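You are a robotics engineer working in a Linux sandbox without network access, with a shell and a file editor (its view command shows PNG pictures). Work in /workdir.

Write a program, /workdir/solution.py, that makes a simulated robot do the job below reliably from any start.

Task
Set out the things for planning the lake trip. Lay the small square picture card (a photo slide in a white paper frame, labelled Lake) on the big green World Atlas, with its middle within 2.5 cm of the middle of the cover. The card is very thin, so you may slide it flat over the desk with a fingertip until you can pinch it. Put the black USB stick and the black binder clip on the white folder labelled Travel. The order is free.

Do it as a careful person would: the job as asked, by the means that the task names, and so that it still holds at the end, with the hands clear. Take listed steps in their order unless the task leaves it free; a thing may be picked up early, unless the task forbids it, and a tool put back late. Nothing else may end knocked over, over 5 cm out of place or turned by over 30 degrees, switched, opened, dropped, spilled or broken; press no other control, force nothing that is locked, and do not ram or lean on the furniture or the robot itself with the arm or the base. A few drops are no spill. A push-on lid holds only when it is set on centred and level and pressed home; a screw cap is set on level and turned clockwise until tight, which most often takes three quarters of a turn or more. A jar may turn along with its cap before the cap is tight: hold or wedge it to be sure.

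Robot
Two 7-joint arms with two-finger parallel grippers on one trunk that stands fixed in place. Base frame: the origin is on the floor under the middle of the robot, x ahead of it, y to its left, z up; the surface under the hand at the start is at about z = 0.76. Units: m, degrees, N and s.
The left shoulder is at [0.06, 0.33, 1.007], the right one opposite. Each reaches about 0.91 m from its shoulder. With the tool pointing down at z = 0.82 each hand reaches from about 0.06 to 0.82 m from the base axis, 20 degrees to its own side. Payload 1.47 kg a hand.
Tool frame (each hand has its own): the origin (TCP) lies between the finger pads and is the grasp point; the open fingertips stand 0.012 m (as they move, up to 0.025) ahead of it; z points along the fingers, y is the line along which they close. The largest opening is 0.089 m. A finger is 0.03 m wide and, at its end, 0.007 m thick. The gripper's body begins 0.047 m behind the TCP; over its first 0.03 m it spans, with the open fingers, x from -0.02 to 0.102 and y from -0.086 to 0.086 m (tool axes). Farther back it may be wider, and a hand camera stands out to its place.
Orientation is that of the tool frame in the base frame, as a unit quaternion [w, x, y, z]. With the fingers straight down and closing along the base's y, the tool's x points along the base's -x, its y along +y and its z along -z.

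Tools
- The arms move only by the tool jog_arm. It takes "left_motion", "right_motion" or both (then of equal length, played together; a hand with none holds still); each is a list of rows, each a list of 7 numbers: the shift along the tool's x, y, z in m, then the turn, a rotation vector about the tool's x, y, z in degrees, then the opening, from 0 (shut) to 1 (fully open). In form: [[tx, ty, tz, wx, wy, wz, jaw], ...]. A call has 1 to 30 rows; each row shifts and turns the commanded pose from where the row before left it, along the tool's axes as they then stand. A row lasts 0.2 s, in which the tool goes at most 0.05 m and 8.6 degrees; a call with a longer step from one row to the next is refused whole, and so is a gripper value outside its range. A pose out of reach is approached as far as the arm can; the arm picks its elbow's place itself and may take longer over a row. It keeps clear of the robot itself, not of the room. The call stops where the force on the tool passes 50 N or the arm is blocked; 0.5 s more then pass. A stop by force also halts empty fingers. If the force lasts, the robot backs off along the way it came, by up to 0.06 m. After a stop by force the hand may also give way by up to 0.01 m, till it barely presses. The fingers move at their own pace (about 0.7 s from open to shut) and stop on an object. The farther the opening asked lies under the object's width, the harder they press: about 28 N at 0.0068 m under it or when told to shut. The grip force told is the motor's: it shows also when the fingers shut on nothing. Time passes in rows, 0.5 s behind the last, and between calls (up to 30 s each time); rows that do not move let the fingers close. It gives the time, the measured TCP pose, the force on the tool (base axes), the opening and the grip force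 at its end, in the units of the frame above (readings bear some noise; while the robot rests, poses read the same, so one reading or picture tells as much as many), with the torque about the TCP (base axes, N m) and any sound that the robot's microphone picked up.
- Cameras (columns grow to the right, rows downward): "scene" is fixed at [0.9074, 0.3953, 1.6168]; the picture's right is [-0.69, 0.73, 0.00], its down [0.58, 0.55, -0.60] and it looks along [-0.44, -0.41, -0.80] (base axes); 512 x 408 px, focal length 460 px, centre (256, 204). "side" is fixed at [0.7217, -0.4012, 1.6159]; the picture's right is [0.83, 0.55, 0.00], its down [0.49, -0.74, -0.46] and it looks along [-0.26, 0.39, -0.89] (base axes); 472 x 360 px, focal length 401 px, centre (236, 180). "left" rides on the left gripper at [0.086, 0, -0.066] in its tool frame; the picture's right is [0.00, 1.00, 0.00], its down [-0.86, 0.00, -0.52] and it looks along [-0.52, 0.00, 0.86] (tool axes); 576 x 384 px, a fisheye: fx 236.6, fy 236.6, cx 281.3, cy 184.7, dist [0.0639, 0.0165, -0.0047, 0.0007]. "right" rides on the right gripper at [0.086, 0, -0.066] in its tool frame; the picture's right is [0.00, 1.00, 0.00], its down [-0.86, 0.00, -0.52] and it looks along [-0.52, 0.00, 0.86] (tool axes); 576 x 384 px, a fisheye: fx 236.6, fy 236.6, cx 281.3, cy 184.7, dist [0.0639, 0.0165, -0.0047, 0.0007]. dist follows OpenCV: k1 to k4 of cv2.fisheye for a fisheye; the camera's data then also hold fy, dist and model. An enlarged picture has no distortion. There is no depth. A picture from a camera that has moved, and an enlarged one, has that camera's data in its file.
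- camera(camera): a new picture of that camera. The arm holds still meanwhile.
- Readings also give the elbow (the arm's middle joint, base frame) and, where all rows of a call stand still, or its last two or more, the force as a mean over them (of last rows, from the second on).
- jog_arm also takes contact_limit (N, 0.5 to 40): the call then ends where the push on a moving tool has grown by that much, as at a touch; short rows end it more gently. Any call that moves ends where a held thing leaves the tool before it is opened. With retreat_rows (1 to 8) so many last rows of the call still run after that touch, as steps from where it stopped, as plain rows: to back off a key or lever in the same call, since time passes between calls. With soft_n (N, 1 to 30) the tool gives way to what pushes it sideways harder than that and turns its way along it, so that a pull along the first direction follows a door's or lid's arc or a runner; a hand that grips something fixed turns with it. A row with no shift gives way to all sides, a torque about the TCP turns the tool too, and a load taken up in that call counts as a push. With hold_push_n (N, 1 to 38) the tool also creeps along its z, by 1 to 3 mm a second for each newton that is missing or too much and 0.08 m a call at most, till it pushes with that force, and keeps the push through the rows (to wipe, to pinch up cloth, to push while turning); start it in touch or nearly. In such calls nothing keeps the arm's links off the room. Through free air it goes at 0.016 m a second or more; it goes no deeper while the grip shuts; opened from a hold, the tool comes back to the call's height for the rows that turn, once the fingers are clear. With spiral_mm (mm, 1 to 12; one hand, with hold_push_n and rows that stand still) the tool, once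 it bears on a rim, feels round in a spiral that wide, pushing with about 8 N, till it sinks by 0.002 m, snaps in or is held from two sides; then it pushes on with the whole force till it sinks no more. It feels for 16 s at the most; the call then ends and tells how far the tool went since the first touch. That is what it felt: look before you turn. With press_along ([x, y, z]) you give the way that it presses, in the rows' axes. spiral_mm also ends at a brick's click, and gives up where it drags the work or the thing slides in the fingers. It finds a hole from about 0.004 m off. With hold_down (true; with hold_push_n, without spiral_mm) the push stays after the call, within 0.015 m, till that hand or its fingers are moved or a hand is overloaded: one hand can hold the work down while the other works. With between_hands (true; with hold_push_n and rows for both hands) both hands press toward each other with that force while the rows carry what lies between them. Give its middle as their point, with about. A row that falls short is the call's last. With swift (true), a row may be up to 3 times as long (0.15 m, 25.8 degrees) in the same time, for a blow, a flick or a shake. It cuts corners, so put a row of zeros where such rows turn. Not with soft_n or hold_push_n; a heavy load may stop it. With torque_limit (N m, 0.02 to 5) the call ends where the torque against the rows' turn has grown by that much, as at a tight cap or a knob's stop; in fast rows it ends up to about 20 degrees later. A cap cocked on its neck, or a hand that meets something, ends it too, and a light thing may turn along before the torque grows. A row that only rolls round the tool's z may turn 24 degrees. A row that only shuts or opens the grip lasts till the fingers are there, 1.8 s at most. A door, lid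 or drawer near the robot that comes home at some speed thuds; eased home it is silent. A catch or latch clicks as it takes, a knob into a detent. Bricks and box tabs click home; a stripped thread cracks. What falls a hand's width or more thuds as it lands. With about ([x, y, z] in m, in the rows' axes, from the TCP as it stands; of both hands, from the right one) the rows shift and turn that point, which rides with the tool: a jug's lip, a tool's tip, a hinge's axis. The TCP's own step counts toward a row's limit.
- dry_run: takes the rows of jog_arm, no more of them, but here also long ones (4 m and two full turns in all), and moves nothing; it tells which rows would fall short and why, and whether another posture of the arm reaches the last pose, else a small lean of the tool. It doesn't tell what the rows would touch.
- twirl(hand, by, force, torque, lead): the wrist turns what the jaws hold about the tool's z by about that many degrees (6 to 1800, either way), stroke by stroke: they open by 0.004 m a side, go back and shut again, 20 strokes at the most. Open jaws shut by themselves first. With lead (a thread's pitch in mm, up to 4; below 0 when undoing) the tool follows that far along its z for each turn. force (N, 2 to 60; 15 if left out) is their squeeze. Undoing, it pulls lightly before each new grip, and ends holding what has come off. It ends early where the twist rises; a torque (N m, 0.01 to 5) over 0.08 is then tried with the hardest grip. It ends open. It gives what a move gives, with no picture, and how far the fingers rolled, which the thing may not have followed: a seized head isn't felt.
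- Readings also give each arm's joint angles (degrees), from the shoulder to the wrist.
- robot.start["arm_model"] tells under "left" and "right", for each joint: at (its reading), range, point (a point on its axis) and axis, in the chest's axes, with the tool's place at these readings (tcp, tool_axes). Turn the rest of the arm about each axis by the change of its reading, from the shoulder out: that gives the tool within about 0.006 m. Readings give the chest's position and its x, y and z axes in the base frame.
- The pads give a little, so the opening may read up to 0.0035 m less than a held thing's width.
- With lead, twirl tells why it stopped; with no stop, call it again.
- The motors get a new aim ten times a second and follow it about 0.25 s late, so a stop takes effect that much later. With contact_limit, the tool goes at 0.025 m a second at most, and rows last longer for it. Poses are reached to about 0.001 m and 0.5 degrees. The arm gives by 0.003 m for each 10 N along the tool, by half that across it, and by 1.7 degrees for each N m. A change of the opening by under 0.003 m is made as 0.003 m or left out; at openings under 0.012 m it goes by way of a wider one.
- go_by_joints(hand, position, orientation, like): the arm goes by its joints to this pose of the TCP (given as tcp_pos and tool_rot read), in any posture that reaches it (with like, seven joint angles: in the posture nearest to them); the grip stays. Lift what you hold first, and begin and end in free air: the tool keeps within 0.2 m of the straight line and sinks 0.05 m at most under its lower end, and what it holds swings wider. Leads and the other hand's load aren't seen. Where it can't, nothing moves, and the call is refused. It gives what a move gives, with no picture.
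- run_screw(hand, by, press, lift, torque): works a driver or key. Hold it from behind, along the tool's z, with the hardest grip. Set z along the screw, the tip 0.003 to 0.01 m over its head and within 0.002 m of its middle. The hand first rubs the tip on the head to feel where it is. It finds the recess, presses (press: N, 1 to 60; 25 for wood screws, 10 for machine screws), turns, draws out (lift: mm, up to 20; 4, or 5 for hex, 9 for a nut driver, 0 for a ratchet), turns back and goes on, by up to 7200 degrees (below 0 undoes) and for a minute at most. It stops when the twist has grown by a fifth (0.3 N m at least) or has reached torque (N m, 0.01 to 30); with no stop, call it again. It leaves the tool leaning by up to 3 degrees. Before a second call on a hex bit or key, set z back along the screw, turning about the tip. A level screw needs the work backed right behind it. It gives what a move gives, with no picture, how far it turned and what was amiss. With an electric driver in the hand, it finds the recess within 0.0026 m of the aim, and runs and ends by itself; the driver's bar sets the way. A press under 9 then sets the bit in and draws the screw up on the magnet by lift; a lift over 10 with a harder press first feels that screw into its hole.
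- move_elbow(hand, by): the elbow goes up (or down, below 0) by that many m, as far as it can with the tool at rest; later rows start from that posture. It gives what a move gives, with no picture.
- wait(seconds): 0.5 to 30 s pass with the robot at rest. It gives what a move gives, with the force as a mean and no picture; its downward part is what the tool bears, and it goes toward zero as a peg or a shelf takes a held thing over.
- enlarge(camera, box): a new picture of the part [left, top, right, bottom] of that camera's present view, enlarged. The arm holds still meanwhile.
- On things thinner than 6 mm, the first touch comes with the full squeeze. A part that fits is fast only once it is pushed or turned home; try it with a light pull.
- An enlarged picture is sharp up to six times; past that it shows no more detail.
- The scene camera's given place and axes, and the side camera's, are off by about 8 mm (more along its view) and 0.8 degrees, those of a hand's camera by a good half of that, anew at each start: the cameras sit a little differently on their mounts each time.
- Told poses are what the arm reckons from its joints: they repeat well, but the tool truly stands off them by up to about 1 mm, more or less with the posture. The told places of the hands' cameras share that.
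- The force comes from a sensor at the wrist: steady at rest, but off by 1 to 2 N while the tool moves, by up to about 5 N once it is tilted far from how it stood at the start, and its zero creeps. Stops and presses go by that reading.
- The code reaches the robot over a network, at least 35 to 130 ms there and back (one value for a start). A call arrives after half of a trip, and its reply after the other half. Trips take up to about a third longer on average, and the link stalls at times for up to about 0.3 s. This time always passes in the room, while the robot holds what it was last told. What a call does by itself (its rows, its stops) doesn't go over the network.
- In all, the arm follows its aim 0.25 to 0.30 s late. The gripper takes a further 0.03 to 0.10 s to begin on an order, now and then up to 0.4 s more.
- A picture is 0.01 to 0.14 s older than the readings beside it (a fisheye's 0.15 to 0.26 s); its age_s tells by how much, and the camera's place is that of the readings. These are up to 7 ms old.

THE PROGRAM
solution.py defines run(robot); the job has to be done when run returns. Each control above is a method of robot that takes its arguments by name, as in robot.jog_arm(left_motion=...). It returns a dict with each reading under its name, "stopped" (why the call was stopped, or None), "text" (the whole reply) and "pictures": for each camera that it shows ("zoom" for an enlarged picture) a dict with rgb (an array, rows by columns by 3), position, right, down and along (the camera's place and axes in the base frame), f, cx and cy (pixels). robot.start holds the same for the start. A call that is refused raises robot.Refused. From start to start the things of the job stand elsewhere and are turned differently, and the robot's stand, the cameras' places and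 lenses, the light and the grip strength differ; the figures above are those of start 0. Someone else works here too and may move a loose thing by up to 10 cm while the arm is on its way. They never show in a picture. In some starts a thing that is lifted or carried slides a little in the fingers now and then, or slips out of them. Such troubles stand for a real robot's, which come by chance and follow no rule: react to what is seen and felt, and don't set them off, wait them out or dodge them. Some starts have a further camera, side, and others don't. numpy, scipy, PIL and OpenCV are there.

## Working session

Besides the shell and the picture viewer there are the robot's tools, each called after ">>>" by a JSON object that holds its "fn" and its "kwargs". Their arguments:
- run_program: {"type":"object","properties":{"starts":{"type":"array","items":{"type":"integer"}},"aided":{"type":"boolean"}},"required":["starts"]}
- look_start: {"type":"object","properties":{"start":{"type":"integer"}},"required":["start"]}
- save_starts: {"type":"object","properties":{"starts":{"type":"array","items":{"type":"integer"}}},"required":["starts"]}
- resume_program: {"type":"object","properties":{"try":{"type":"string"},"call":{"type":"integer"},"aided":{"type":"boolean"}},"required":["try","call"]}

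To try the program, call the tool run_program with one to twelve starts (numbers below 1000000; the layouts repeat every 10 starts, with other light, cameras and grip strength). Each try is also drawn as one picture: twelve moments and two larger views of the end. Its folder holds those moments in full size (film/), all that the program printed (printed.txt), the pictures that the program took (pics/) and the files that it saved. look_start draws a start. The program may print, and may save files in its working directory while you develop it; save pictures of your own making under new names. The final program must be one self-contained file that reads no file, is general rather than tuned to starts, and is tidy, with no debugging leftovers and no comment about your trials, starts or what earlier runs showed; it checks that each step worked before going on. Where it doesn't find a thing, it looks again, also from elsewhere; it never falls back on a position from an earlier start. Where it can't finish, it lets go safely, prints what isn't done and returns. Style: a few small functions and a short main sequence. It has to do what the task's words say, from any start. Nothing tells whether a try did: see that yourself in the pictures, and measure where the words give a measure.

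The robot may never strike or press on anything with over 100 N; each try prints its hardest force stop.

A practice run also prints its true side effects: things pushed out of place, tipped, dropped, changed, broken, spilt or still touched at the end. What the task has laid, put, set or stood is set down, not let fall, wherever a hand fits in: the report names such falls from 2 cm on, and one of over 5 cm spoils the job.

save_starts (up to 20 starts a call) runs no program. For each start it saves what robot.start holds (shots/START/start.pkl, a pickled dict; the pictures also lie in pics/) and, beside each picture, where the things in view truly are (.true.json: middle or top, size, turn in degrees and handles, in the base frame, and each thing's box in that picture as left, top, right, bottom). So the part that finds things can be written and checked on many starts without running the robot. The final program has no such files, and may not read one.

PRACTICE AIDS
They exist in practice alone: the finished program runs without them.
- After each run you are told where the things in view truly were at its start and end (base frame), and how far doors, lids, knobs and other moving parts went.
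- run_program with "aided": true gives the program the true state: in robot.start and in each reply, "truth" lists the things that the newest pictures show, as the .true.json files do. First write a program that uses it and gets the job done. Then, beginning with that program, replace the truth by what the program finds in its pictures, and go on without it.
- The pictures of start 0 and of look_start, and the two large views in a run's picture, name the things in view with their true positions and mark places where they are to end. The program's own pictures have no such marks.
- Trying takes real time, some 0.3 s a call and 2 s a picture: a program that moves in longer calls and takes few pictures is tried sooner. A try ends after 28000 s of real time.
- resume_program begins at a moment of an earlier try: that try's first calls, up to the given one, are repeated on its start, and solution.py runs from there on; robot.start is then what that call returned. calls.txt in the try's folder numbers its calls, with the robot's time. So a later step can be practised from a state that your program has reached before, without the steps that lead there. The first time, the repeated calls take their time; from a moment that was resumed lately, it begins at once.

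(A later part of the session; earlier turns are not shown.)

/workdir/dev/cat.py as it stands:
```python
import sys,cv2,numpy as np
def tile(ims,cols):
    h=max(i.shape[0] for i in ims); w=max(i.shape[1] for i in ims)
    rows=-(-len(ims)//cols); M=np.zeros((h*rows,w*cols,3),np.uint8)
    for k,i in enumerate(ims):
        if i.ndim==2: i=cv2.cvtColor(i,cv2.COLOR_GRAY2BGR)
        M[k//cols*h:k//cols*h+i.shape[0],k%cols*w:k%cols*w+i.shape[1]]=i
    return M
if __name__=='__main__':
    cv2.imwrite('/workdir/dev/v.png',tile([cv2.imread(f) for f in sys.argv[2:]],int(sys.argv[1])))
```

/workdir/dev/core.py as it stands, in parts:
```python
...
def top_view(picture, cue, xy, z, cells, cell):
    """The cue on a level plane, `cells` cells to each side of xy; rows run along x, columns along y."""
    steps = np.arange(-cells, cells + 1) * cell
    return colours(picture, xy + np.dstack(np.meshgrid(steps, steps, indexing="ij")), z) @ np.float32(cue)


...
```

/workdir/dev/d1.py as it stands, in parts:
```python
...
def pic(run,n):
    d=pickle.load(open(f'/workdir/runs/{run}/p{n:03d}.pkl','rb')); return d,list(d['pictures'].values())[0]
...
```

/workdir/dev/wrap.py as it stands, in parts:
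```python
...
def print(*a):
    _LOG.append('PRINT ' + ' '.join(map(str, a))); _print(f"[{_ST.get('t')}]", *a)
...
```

```bash
cd /workdir; sed -n 1,75p runs/013_start32/log.txt | cut -c1-200 | grep -v "^[0-9]"; echo; grep -n "" runs/013_start32/log.txt | sed -n '/^[0-9]*:269 t=/,/^[0-9]*:320 t=/p' | cut -c1-330
```

```text
   LOC pic1 World Atlas score=0.76 xy=[ 0.423 -0.222] z=0.760 yaw=0 ERR=[ 3. -2.] 0
   LOC pic2 World Atlas score=0.76 xy=[ 0.423  -0.2235] z=0.760 yaw=0 ERR=[ 3.  -3.5] 0
   calibrate 28 [ 3.3948 -1.8082 -0.4827 -4.4753  2.6607  0.2811] [0.02 0.12]
   calibrate 33 [-4.4524  0.8539  5.8309  3.7484 -1.5322 -0.091 ] [0.04 0.19]
   LOC pic10 Travel folder score=0.50 xy=[0.6425 0.205 ] z=0.760 yaw=60 ERR=[-7.5  3. ] 2
   label [-0.03]
   LOC pic10 Travel folder score=0.36 xy=[0.6875 0.2185] z=0.760 yaw=150 ERR=[37.5 16.5] 2
   label [0.07 0.12]
   LOC pic10 Travel folder score=0.36 xy=[0.6395 0.247 ] z=0.760 yaw=148 ERR=[-10.5  45. ] 0
   label [0.05 0.16]
   LOC pic10 Travel folder score=0.36 xy=[0.605 0.19 ] z=0.760 yaw=148 ERR=[-45. -12.] 0
   label [0.08 0.14]
   LOC pic10 Travel folder score=0.28 xy=[0.7265 0.1555] z=0.760 yaw=60 ERR=[ 76.5 -46.5] 2
   LOC pic10 Travel folder score=0.28 xy=[0.5555 0.259 ] z=0.760 yaw=59 ERR=[-94.5  57. ] 1
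   LOC pic10 Travel folder score=0.27 xy=[0.6005 0.271 ] z=0.760 yaw=149 ERR=[-49.5  69. ] 1
   LOC pic10 Travel folder score=0.28 xy=[0.671  0.1495] z=0.760 yaw=149 ERR=[ 21.  -52.5] 1
   LOC pic10 Travel folder score=0.28 xy=[0.5645 0.2185] z=0.760 yaw=147 ERR=[-85.5  16.5] -1
   LOC pic10 Travel folder score=0.23 xy=[0.4475 0.4195] z=0.760 yaw=88 ERR=[-202.5  217.5] 30
   LOC pic11 Travel folder score=0.62 xy=[0.656  0.1985] z=0.760 yaw=58 ERR=[ 6.  -3.5] -0
   label [0.87 0.01]
   LOC pic12 Travel folder score=0.50 xy=[0.644  0.2045] z=0.760 yaw=60 ERR=[-6.   2.5] 2
   label [-0.]
   LOC pic12 Travel folder score=0.36 xy=[0.6875 0.218 ] z=0.760 yaw=150 ERR=[37.5 16. ] 2
   label [0.1  0.12]
   LOC pic12 Travel folder score=0.36 xy=[0.6395 0.2465] z=0.760 yaw=148 ERR=[-10.5  44.5] 0
   label [0.05 0.13]
   LOC pic12 Travel folder score=0.38 xy=[0.605 0.191] z=0.760 yaw=148 ERR=[-45. -11.] 0
   label [0.16 0.15]
   LOC pic12 Travel folder score=0.28 xy=[0.7265 0.1565] z=0.760 yaw=60 ERR=[ 76.5 -45.5] 2
   LOC pic12 Travel folder score=0.29 xy=[0.557 0.257] z=0.760 yaw=60 ERR=[-93.  55.] 2
   LOC pic12 Travel folder score=0.26 xy=[0.6005 0.2705] z=0.760 yaw=148 ERR=[-49.5  68.5] 0
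   LOC pic12 Travel folder score=0.27 xy=[0.671 0.149] z=0.760 yaw=149 ERR=[ 21. -53.] 1
   LOC pic13 Travel folder score=0.50 xy=[0.6415 0.2065] z=0.760 yaw=60 ERR=[-8.5  4.5] 2
   label [ 0.86 -0.01]
   LOC pic14 Travel folder score=0.51 xy=[0.643 0.205] z=0.760 yaw=60 ERR=[-7.  3.] 2
   label [0.04]
   LOC pic14 Travel folder score=0.37 xy=[0.64   0.2485] z=0.760 yaw=148 ERR=[-10.   46.5] 0
   label [0.04 0.04]
   LOC pic14 Travel folder score=0.36 xy=[0.6865 0.2185] z=0.760 yaw=150 ERR=[36.5 16.5] 2
   label [0.06 0.12]
   LOC pic14 Travel folder score=0.38 xy=[0.6055 0.1915] z=0.760 yaw=147 ERR=[-44.5 -10.5] -1
   label [0.08 0.15]
   LOC pic14 Travel folder score=0.30 xy=[0.5545 0.2605] z=0.760 yaw=59 ERR=[-95.5  58.5] 1
   LOC pic14 Travel folder score=0.28 xy=[0.724 0.157] z=0.760 yaw=60 ERR=[ 74. -45.] 2
   LOC pic14 Travel folder score=0.28 xy=[0.601  0.2725] z=0.760 yaw=149 ERR=[-49.   70.5] 1
   LOC pic14 Travel folder score=0.33 xy=[0.6805 0.1825] z=0.760 yaw=57 ERR=[ 30.5 -19.5] -1
   label [0.16 0.31]
   LOC pic14 Travel folder score=0.30 xy=[0.565 0.217] z=0.760 yaw=147 ERR=[-85.  15.] -1
   LOC pic14 Travel folder score=0.23 xy=[0.4495 0.406 ] z=0.760 yaw=86 ERR=[-200.5  204. ] 28
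PRINT Trying again: the Travel folder is not in sight
   LOC pic15 World Atlas score=0.76 xy=[ 0.4185 -0.222 ] z=0.760 yaw=0 ERR=[-1.5 -2. ] 0

355:269 t=438.4 L touch<feel_edge p=[0.3003 0.101  0.7781] F=[-0.3 -0.7  0.4] w=0.0 q=[-15, -4, 60, 157, 9, 26, -142] STOP stopped in row 14 (left hand): the force on the tool changed by as much as was asked; the commanded pose now lies on the row's line, as far along as the tool got
356:270 t=439.3 L feel_edge<draw_to_edge p=[0.2904 0.1015 0.7784] F=[ 0.3 -0.3  0.6] w=0.0 q=[-12, -7, 60, 158, 13, 26, -144]
357:271 t=440.7 L lift<hover p=[0.2897 0.1017 0.9295] F=[ 0.4 -0.4  0.7] w=0.0 q=[0, -35, 41, 147, 25, 63, -156]
358:272 t=442.8 L move<hover p=[0.5073 0.021  0.9292] F=[ 0.3 -0.4  0.9] w=0.0 q=[-6, 22, 46, 102, -18, 64, -134]
359:273 t=447.2 L move<hover p=[0.5069 0.0212 0.8349] F=[ 0.9 -0.3  0.7] w=0.0 q=[-3, 30, 42, 109, -25, 51, -129]
360:   LOC pic68 Lake slide score=0.88 xy=[0.4972 0.0217] z=0.760 yaw=60 ERR=[1.2 0.7] 0
361:276 t=453.8 L touch<slide p=[0.5063 0.0211 0.7861] F=[-0.2 -0.1  2.2] w=0.0 q=[0, 35, 38, 110, -29, 45, -126] STOP stopped in row 22 (left hand): the force on the tool changed by as much as was asked; the commanded pose now lies on the row's line, as far along as the tool got
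362:277 t=455.0 L slide<draw_to_edge<advance_to_atlas p=[0.5065 0.0209 0.7859] F=[-1.6  1.4  7. ] w=0.0 q=[0, 35, 38, 110, -30, 45, -126]
363:278 t=456.5 L slide<draw_to_edge p=[0.5079 0.01   0.7856] F=[0.6 2.1 6.3] w=0.0 q=[2, 36, 38, 108, -30, 46, -125]
364:279 t=463.2 L slide<draw_to_edge p=[0.3897 0.0074 0.7856] F=[3.2 0.4 7.3] w=0.0 q=[0, 22, 44, 130, -26, 36, -116]
365:280 t=466.8 L slide<draw_to_edge p=[0.329  0.0077 0.7858] F=[ 2.8 -0.6  5.9] w=0.0 q=[-1, 15, 49, 139, -22, 32, -114]
366:281 t=468.6 L lift<slide p=[0.3255 0.0086 0.7943] F=[ 0.1 -0.1  0.6] w=0.0 q=[-2, 13, 52, 139, -19, 34, -116]
367:282 t=469.7 L move<hover p=[0.3317 0.0083 0.8349] F=[0.4 0.2 0.7] w=0.0 q=[-8, 5, 57, 138, -7, 40, -125]
368:   LOC pic69 Lake slide score=0.90 xy=[0.3262 0.0073] z=0.760 yaw=59 ERR=[1.2 0.3] 0
369:285 t=472.0 L move<hover p=[0.3356 0.0075 0.8349] F=[ 0.4 -0.1  0.8] w=0.0 q=[-7, 6, 57, 137, -8, 40, -124]
370:   LOC pic70 Lake slide score=0.90 xy=[0.3258 0.0069] z=0.760 yaw=59 ERR=[ 0.8 -0.1] 0
371:288 t=478.6 L touch<slide p=[0.3357 0.0068 0.7859] F=[ 0.4 -0.5  1.4] w=0.0 q=[-1, 16, 49, 138, -23, 34, -114] STOP stopped in row 23 (left hand): the force on the tool changed by as much as was asked; the commanded pose now lies on the row's line, as far along as the tool got
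372:289 t=479.9 L slide<draw_to_edge<advance_to_atlas p=[0.3358 0.0067 0.7857] F=[-1.8  2.5  9.2] w=0.0 q=[-1, 16, 49, 138, -23, 34, -114]
373:290 t=480.9 L slide<draw_to_edge p=[0.3357 0.007  0.7861] F=[ 0.3 -0.1  0.8] w=0.0 q=[-1, 16, 49, 138, -23, 34, -114] STOP stopped in row 1 (left hand): the force on the tool passed its limit at 50 N (the readings are from after the stop); the commanded pose is now the measured one
374:291 t=482.6 L lift<slide p=[0.3353 0.007  0.798 ] F=[ 0.3 -0.2  0.3] w=0.0 q=[-3, 14, 51, 138, -19, 35, -116]
375:292 t=483.4 L move<hover p=[0.3317 0.0084 0.8345] F=[0.6 0.1 0.4] w=0.0 q=[-8, 6, 58, 138, -7, 40, -125]
376:   LOC pic71 Lake slide score=0.89 xy=[0.3262 0.0069] z=0.760 yaw=59 ERR=[1.2 0.9] 0
377:295 t=485.7 L move<hover p=[0.3354 0.0071 0.835 ] F=[ 0.4 -0.2  0.7] w=0.0 q=[-8, 6, 57, 137, -8, 40, -124]
378:   LOC pic72 Lake slide score=0.90 xy=[0.3258 0.0069] z=0.760 yaw=59 ERR=[0.8 0.9] 0
379:298 t=492.2 L touch<slide p=[0.3355 0.0066 0.7858] F=[ 0.4 -0.1  1.4] w=0.0 q=[-1, 17, 49, 138, -23, 34, -114] STOP stopped in row 22 (left hand): the force on the tool changed by as much as was asked; the commanded pose now lies on the row's line, as far along as the tool got
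380:299 t=493.5 L slide<draw_to_edge<advance_to_atlas p=[0.3357 0.0063 0.7858] F=[-0.9  1.4  7. ] w=0.0 q=[-1, 17, 49, 137, -23, 34, -114]
381:300 t=494.4 L slide<draw_to_edge p=[0.3354 0.0069 0.7857] F=[ 1.  -1.6  4.6] w=0.0 q=[-1, 16, 49, 138, -23, 33, -114]
382:301 t=495.5 L slide<draw_to_edge p=[0.331  0.0081 0.7859] F=[ 2.5 -0.7  5.4] w=0.0 q=[-2, 16, 50, 139, -22, 33, -114]
383:302 t=497.1 L lift<slide p=[0.3283 0.0096 0.7949] F=[ 0.5 -0.3  0.6] w=0.0 q=[-3, 14, 52, 139, -19, 34, -116]
384:303 t=498.4 L move<hover p=[0.3311 0.008  0.835 ] F=[ 0.2 -0.2  0.5] w=0.0 q=[-8, 6, 58, 138, -8, 40, -124]
385:   LOC pic73 Lake slide score=0.90 xy=[0.3206 0.0087] z=0.760 yaw=59 ERR=[1.6 0.7] 0
386:306 t=501.2 L lift<pinch p=[0.3313 0.008  0.9312] F=[0.3 0.1 0.9] w=0.0 q=[-7, -12, 55, 131, 12, 57, -140]
387:307 t=502.5 L grip<pinch<advance_to_atlas p=[0.3311 0.0079 0.9299] F=[ 0.3 -0.2  0.6] w=0.04 q=[-7, -12, 55, 131, 12, 57, -139]
388:308 t=508.1 L swing<pinch<advance_to_atlas p=[0.3554 0.0088 0.8699] F=[-2.2  0.9  0.4] w=0.04 q=[38, -5, -1, 161, 144, 49, 105]
389:309 t=509.2 L move<pinch p=[0.3086 0.0474 0.8391] F=[-1.9  0.8  0.5] w=0.04 q=[36, -9, -2, 169, 136, 50, 105]
390:310 t=510.3 L move<pinch p=[0.2868 0.0658 0.8189] F=[-2.5  1.   0.6] w=0.04 q=[33, 11, -15, 173, 128, 84, 88]
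391:311 t=512.9 L move<pinch p=[0.2868 0.0668 0.7686] F=[-2.6  1.   0.6] w=0.04 q=[30, 31, -13, 167, 129, 97, 80]
392:312 t=515.6 L pinch<advance_to_atlas p=[0.289  0.0159 0.7693] F=[-2.2  0.7  0.7] w=0.04 q=[36, 29, -4, 164, 142, 92, 83]
393:313 t=516.9 L grip<pinch<advance_to_atlas p=[0.2888 0.0158 0.7698] F=[-2.7  0.4  2.2] w=0.0013 q=[36, 29, -4, 164, 142, 92, 83]
394:314 t=518.0 L lay_down<advance_to_atlas p=[0.2884 0.0165 0.7892] F=[-2.5  1.   0.4] w=0.0013 q=[36, 23, -4, 167, 142, 88, 85]
395:315 t=519.4 L lay_down<advance_to_atlas p=[0.3401 0.016  0.84  ] F=[-2.   0.2  0.6] w=0.0013 q=[39, -3, -3, 155, 115, 38, 121]
396:316 t=520.9 L lay_down<advance_to_atlas p=[0.3688 0.0151 0.8652] F=[-1.2 -0.3  0.9] w=0.0013 q=[37, -1, -4, 143, 65, 40, 151]
397:317 t=523.8 L lay_down<advance_to_atlas p=[ 0.4015 -0.1978  0.865 ] F=[-0.9  0.   0.6] w=0.0013 q=[47, 35, 0, 91, 42, 58, 162]
398:318 t=527.0 L touch<lay_down p=[ 0.4027 -0.1978  0.8399] F=[-0.9 -0.5  1.3] w=0.0013 q=[46, 37, 0, 92, 44, 55, 160] STOP stopped in row 13 (left hand): the force on the tool changed by as much as was asked; the commanded pose now lies on the row's line, as far along as the tool got
399:319 t=528.2 L grip<lay_down<advance_to_atlas p=[ 0.4027 -0.1978  0.8398] F=[-0.9 -0.2  1. ] w=0.0447 q=[46, 37, 0, 92, 44, 55, 160]
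400:320 t=529.6 L grip<lay_down<advance_to_atlas p=[ 0.4027 -0.1978  0.8399] F=[-0.8 -0.6  0.9] w=0.08 q=[46, 37, 0, 92, 44, 55, 160]
```

```bash
cd /workdir; sed -n 286,303p runs/013_start32/calls.txt | cut -c1-400; cd dev; cat > f1.py <<'E'
from d1 import *
ims=[]
for n in (3,4,5,6):
    d,c=pic('013_start36',n); print(d['who'],d['call'],c['rgb'].shape); ims.append(cv2.resize(c['rgb'][...,::-1],None,fx=1,fy=1))
for n in (4,5,6):
    d,c=pic('013_start36',n)
    v=S.top_view(c,S.MORE_RED,np.array([0.462,-0.068]),0.795,200,0.0005)
    ims.append(np.uint8(np.clip(np.nan_to_num(v-np.nanmedian(v))*600,0,255)))
cv2.imwrite('v.png',tile(ims,4))
E
python f1.py
```

```text
286 473.1 s wait
287 473.3 s enlarge
288 478.6 s jog_arm
289 479.9 s jog_arm
290 480.9 s jog_arm
291 482.6 s jog_arm
292 483.4 s jog_arm
293 484.6 s wait
294 484.7 s enlarge
295 485.7 s jog_arm
296 486.8 s wait
297 487.0 s enlarge
298 492.2 s jog_arm
299 493.5 s jog_arm
300 494.4 s jog_arm
301 495.5 s jog_arm
302 497.1 s jog_arm
303 498.4 s jog_arm
look<find_title<get_ready {'camera': 'right'} (384, 576, 3)
look<calibrate<get_ready {'camera': 'right', 'box': [191, 31, 372, 207]} (576, 576, 3)
look<calibrate<get_ready {'camera': 'right', 'box': [179, 30, 379, 220]} (576, 576, 3)
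look<calibrate<get_ready {'camera': 'right', 'box': [167, 25, 393, 238]} (576, 576, 3)
```

View /workdir/dev/v.png

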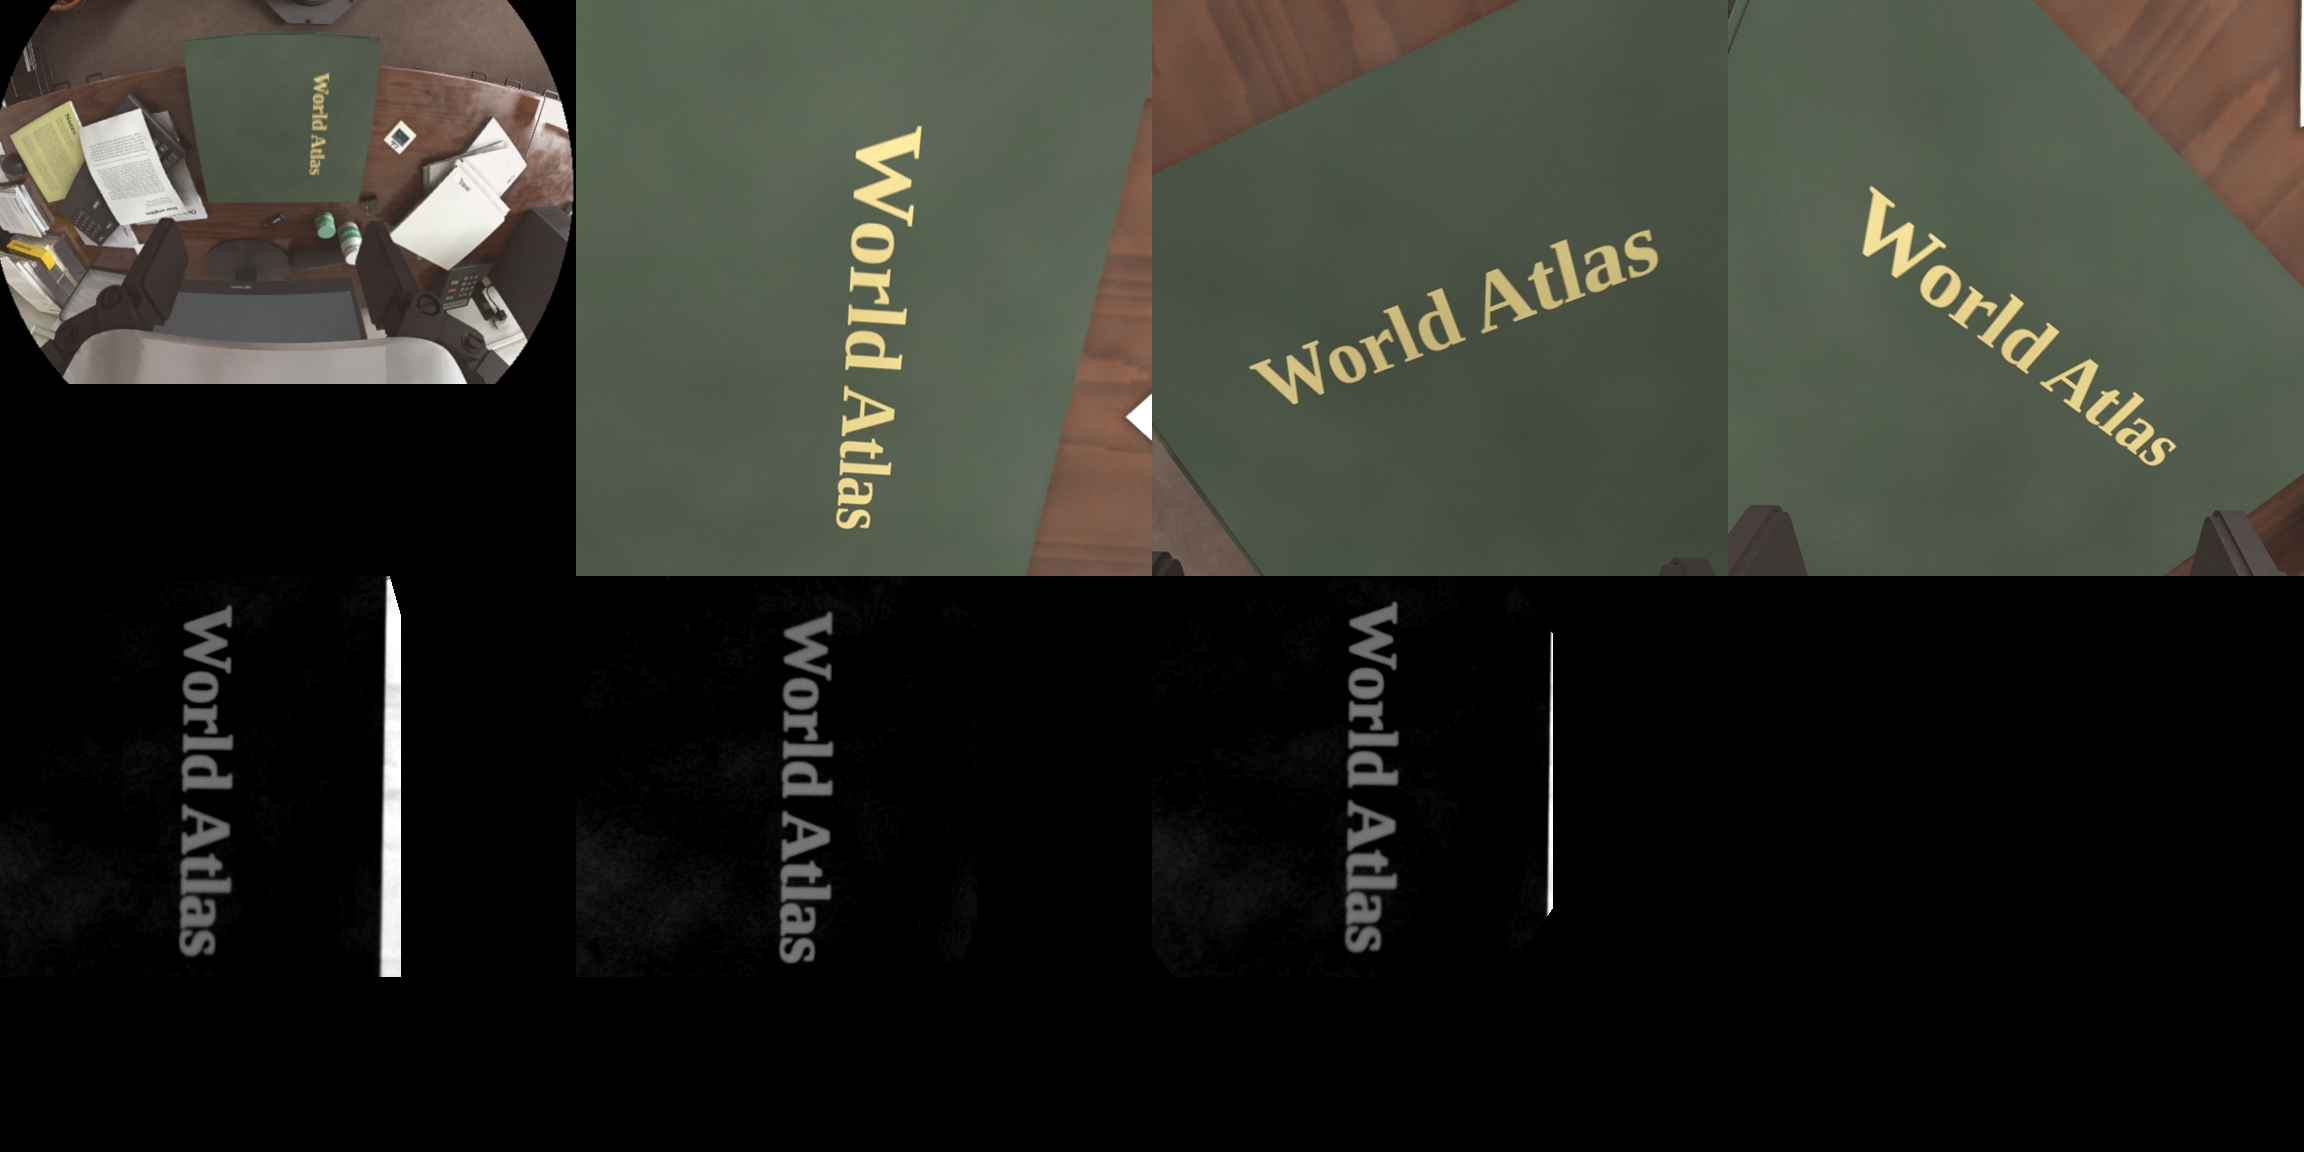

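```bash
cd /workdir; grep -l "passed its limit" runs/*/*.txt | head; grep -h "passed its limit" runs/0{0,1}*/printed.txt | cut -c1-250 | head; sed -n '/^78 t=/,/^128 t=/p' runs/013_start31/log.txt | cut -c1-200
```

```text
runs/005_start4/printed.txt
runs/005_start7/printed.txt
runs/006_start3/printed.txt
runs/013_start32/log.txt
up t=21.2 left p=[0.3307 0.0501 0.7858] err=[ -0.9   0.6 -15.2] rot=0.3 F=[-0.8  0.6  2.9] w=0.0 g=21.6 q=[  35.    5.   10.  146.   -2.   29. -132.] stop=stopped in row 1 (left hand): the force on the tool passed its limit at 50 N (the readings are 
drag t=31.0 left p=[0.3805 0.0492 0.7857] err=[ 0.5 -0.8  0.1] rot=0.3 F=[-0.6  0.4  1.1] w=0.0 g=21.8 q=[  31.   11.   10.  138.   -3.   31. -136.] stop=stopped in row 1 (left hand): the force on the tool passed its limit at 50 N (the readings are f
3 0.016 0 z 0.7858 0.7858 finger [-27.8   0.7] card [-18.  -1.] 0.0 rel 0.016 [-1.4  1.   4.5] [0.2 0.2 0. ] [None, 'stopped in row 2 (left hand): the force on the tool passed its limit a', None]
78 t=139.1 R move<hover p=[ 0.6086 -0.1682  0.8352] F=[0. 0. 0.] w=0.0408 q=[4, 28, 14, 102, -8, 50, 140]
   LOC pic17 binder clip score=0.56 xy=[ 0.6088 -0.1692] z=0.760 yaw=62 ERR=[0.8 0.2] 1
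   black [0.   0.1  0.24]
   LOC pic17 USB stick (weak) score=0.34 xy=[ 0.6207 -0.1671] z=0.760 yaw=88 ERR=[ -25.1 -461.9] -29
81 t=141.7 R grip<draw_clear<advance_to_folder p=[ 0.6087 -0.1683  0.8353] F=[ 0.1 -0.2  0. ] w=0.0 q=[4, 28, 14, 102, -8, 50, 140]
82 t=145.4 R touch<slide p=[ 0.6095 -0.1681  0.8015] F=[0.4 0.3 0.4] w=0.0 q=[5, 32, 13, 103, -9, 46, 140] STOP stopped in row 16 (right hand): the force on the tool changed by as much as was asked; t
83 t=146.7 R slide<draw_clear<advance_to_folder p=[ 0.6103 -0.1678  0.8014] F=[-1.6 -0.4  6.5] w=0.0 q=[5, 32, 13, 103, -9, 46, 140]
84 t=147.7 R slide<draw_clear p=[ 0.6178 -0.1685  0.8012] F=[-1.3  0.6  4.5] w=0.0 q=[5, 33, 12, 101, -9, 47, 140]
85 t=149.3 R lift<slide p=[ 0.6175 -0.1695  0.8101] F=[0.1 0.2 0. ] w=0.0 q=[5, 32, 12, 101, -9, 48, 140]
86 t=150.5 R move<hover p=[ 0.6181 -0.17    0.9304] F=[0.2 0.7 0.1] w=0.0 q=[8, 23, 10, 93, -4, 64, 153]
   LOC pic18 binder clip score=0.66 xy=[ 0.6164 -0.1691] z=0.760 yaw=62 ERR=[1.4 1.3] 1
   black [-0.08  0.1   0.17]
   LOC pic18 USB stick (weak) score=0.37 xy=[ 0.6283 -0.1572] z=0.760 yaw=76 ERR=[ -17.5 -452.1] -41
89 t=153.2 R grip<advance_to_folder p=[ 0.6183 -0.1697  0.9301] F=[-0.1  0.3  0. ] w=0.0413 q=[8, 23, 10, 92, -4, 65, 153]
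90 t=157.6 R move<hover p=[ 0.617  -0.1689  0.8356] F=[0.3 0.5 0.2] w=0.0413 q=[7, 29, 11, 100, -7, 51, 139]
   LOC pic19 binder clip score=0.57 xy=[ 0.6161 -0.1695] z=0.760 yaw=62 ERR=[1.1 0.9] 1
   black [0.03 0.11 0.25]
   LOC pic19 USB stick (weak) score=0.34 xy=[ 0.6224 -0.1667] z=0.760 yaw=336 ERR=[ -23.4 -461.5] 39
93 t=163.6 R touch<pick p=[ 0.6155 -0.1709  0.7868] F=[-0.2  0.4 -0.3] w=0.0413 q=[6, 34, 12, 101, -9, 46, 140]
94 t=164.6 R grip<pick<advance_to_folder p=[ 0.6156 -0.1709  0.7871] F=[-0.1  0.1  0.3] w=0.032 q=[6, 34, 12, 101, -9, 46, 140]
95 t=166.0 R move<set_down p=[ 0.615  -0.1701  0.836 ] F=[ 0.4  0.5 -0.6] w=0.032 q=[6, 30, 12, 100, -8, 52, 139]
96 t=169.1 R move<set_down p=[ 0.3404 -0.1715  0.8352] F=[-0.1  0.6 -0.1] w=0.0 q=[12, -16, 18, 157, 7, 38, 144] STOP stopped in row 12 (right hand): the held thing left the tool; the commanded pose i
PRINT Trying again: the right hand was stopped on its way
97 t=170.3 R lift<let_go p=[ 0.3398 -0.172   0.9298] F=[ 0.1 -0.1 -0.4] w=0.0 q=[13, -28, 16, 149, 8, 58, 142]
98 t=173.1 R park<take p=[ 0.4007 -0.4179  1.0302] F=[ 0.   0.2 -0.2] w=0.0 q=[-12, -25, -2, 131, -1, 74, 151]
99 t=177.1 L move<hover p=[ 0.3409 -0.1722  0.9324] F=[-0.4 -0.1 -0.1] w=0.034 q=[24, 28, 45, 94, -21, 67, -137]
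   LOC pic20 binder clip score=0.58 xy=[ 0.367  -0.1557] z=0.795 yaw=33 ERR=[-0. -0.] 1
   black [-0.05  0.14  0.19]
   LOC pic20 USB stick (weak) score=0.40 xy=[ 0.3691 -0.148 ] z=0.795 yaw=20 ERR=[-276.7 -442.9] -7
102 t=179.7 L grip<advance_to_folder p=[ 0.3412 -0.172   0.9323] F=[0. 0. 0.] w=0.0408 q=[24, 28, 45, 94, -21, 67, -137]
103 t=181.9 L move<hover p=[ 0.3672 -0.1558  0.9296] F=[-0.2 -0.2  0.1] w=0.0408 q=[30, 25, 34, 94, -15, 65, -80]
104 t=184.8 L move<hover p=[ 0.3661 -0.1558  0.8706] F=[-0.3  0.  -0.1] w=0.0408 q=[31, 29, 32, 99, -18, 58, -78]
   LOC pic21 binder clip score=0.59 xy=[ 0.3663 -0.1557] z=0.795 yaw=31 ERR=[-0.7 -0. ] -1
   black [-0.02  0.13  0.25]
   LOC pic21 USB stick (weak) score=0.35 xy=[ 0.367  -0.1613] z=0.795 yaw=300 ERR=[-278.8 -456.2] 3
107 t=190.9 L touch<pick p=[ 0.3665 -0.1557  0.8205] F=[-0.1  0.1  0. ] w=0.0408 q=[32, 34, 30, 101, -21, 51, -77]
108 t=191.9 L grip<pick<advance_to_folder p=[ 0.3665 -0.1557  0.8207] F=[-0.2  0.2  0.1] w=0.032 q=[32, 33, 30, 101, -21, 51, -77]
109 t=192.9 L move<set_down p=[ 0.3663 -0.1554  0.8443] F=[-0.2  0.6 -0.2] w=0.032 q=[31, 31, 32, 101, -20, 54, -78]
110 t=194.9 L move<set_down p=[ 0.466  -0.0246  0.844 ] F=[-0.4 -0.2  0. ] w=0.0 q=[12, 24, 31, 110, -16, 49, -101] STOP stopped in row 7 (left hand): the held thing left the tool; the commanded pose 
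PRINT Trying again: the left hand was stopped on its way
111 t=196.1 L lift<let_go p=[ 0.466  -0.0244  0.9302] F=[ 0.  -0.1 -0.2] w=0.0 q=[11, 17, 34, 104, -11, 61, -104]
112 t=197.8 L move<hover p=[ 0.4656 -0.0242  0.9305] F=[-0.4  0.4 -0.2] w=0.0 q=[6, 19, 39, 104, -13, 62, -141]
115 t=200.2 L move<hover p=[ 0.4657 -0.0245  0.9603] F=[-0.1 -0.2 -0.3] w=0.0 q=[6, 17, 40, 101, -12, 66, -142]
   LOC pic23 binder clip score=0.46 xy=[ 0.4828 -0.1072] z=0.795 yaw=268 ERR=[ 61.2 -23.2] -121
   black [0.5  0.14 0.54]
   LOC pic23 binder clip score=0.44 xy=[ 0.4216 -0.0827] z=0.795 yaw=32 ERR=[-0.   1.3] 3
   black [-0.17  0.13  0.17]
   LOC pic23 USB stick (weak) score=0.44 xy=[ 0.4265 -0.0862] z=0.795 yaw=304 ERR=[-219.3 -381. ] 7
118 t=203.5 L grip<advance_to_folder p=[ 0.4657 -0.0249  0.9603] F=[-0.1  0.1 -0.3] w=0.0404 q=[6, 17, 40, 101, -12, 66, -142]
119 t=205.3 L move<hover p=[ 0.4222 -0.0829  0.9293] F=[ 0.  -0.1 -0.4] w=0.0404 q=[18, 20, 35, 101, -13, 63, -90]
120 t=208.3 L move<hover p=[ 0.4213 -0.0829  0.8703] F=[-0.1  0.  -0.2] w=0.0404 q=[19, 24, 33, 106, -16, 54, -88]
   LOC pic24 binder clip score=0.52 xy=[ 0.4212 -0.0841] z=0.795 yaw=28 ERR=[-0.4 -0.1] -1
   black [-0.07  0.09  0.28]
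   LOC pic24 USB stick (weak) score=0.38 xy=[ 0.4149 -0.0862] z=0.795 yaw=264 ERR=[-230.9 -381. ] -33
123 t=214.2 L touch<pick p=[ 0.4216 -0.0831  0.8207] F=[ 0.   0.3 -0.1] w=0.0404 q=[20, 29, 32, 108, -20, 48, -90]
124 t=215.2 L grip<pick<advance_to_folder p=[ 0.4218 -0.0831  0.8209] F=[-0.1  0.2  0.1] w=0.032 q=[20, 29, 32, 108, -20, 48, -90]
125 t=216.3 L move<set_down p=[ 0.4215 -0.0824  0.844 ] F=[-0.2  0.2 -0.4] w=0.032 q=[19, 27, 33, 108, -19, 51, -91]
126 t=219.9 L move<set_down p=[0.6456 0.2124 0.8436] F=[-0.3  0.  -0.4] w=0.032 q=[-10, 34, 26, 94, -18, 56, -139]
127 t=222.1 L touch<set_down p=[0.6458 0.2128 0.8288] F=[0.  0.3 0.2] w=0.032 q=[-10, 36, 26, 95, -18, 54, -139] STOP stopped in row 8 (left hand): the force on the tool changed by as much as was aske
128 t=223.1 L grip<set_down<advance_to_folder p=[0.6457 0.2128 0.8288] F=[-0.2  0.2 -0.2] w=0.048 q=[-10, 36, 26, 95, -18, 54, -139]
```

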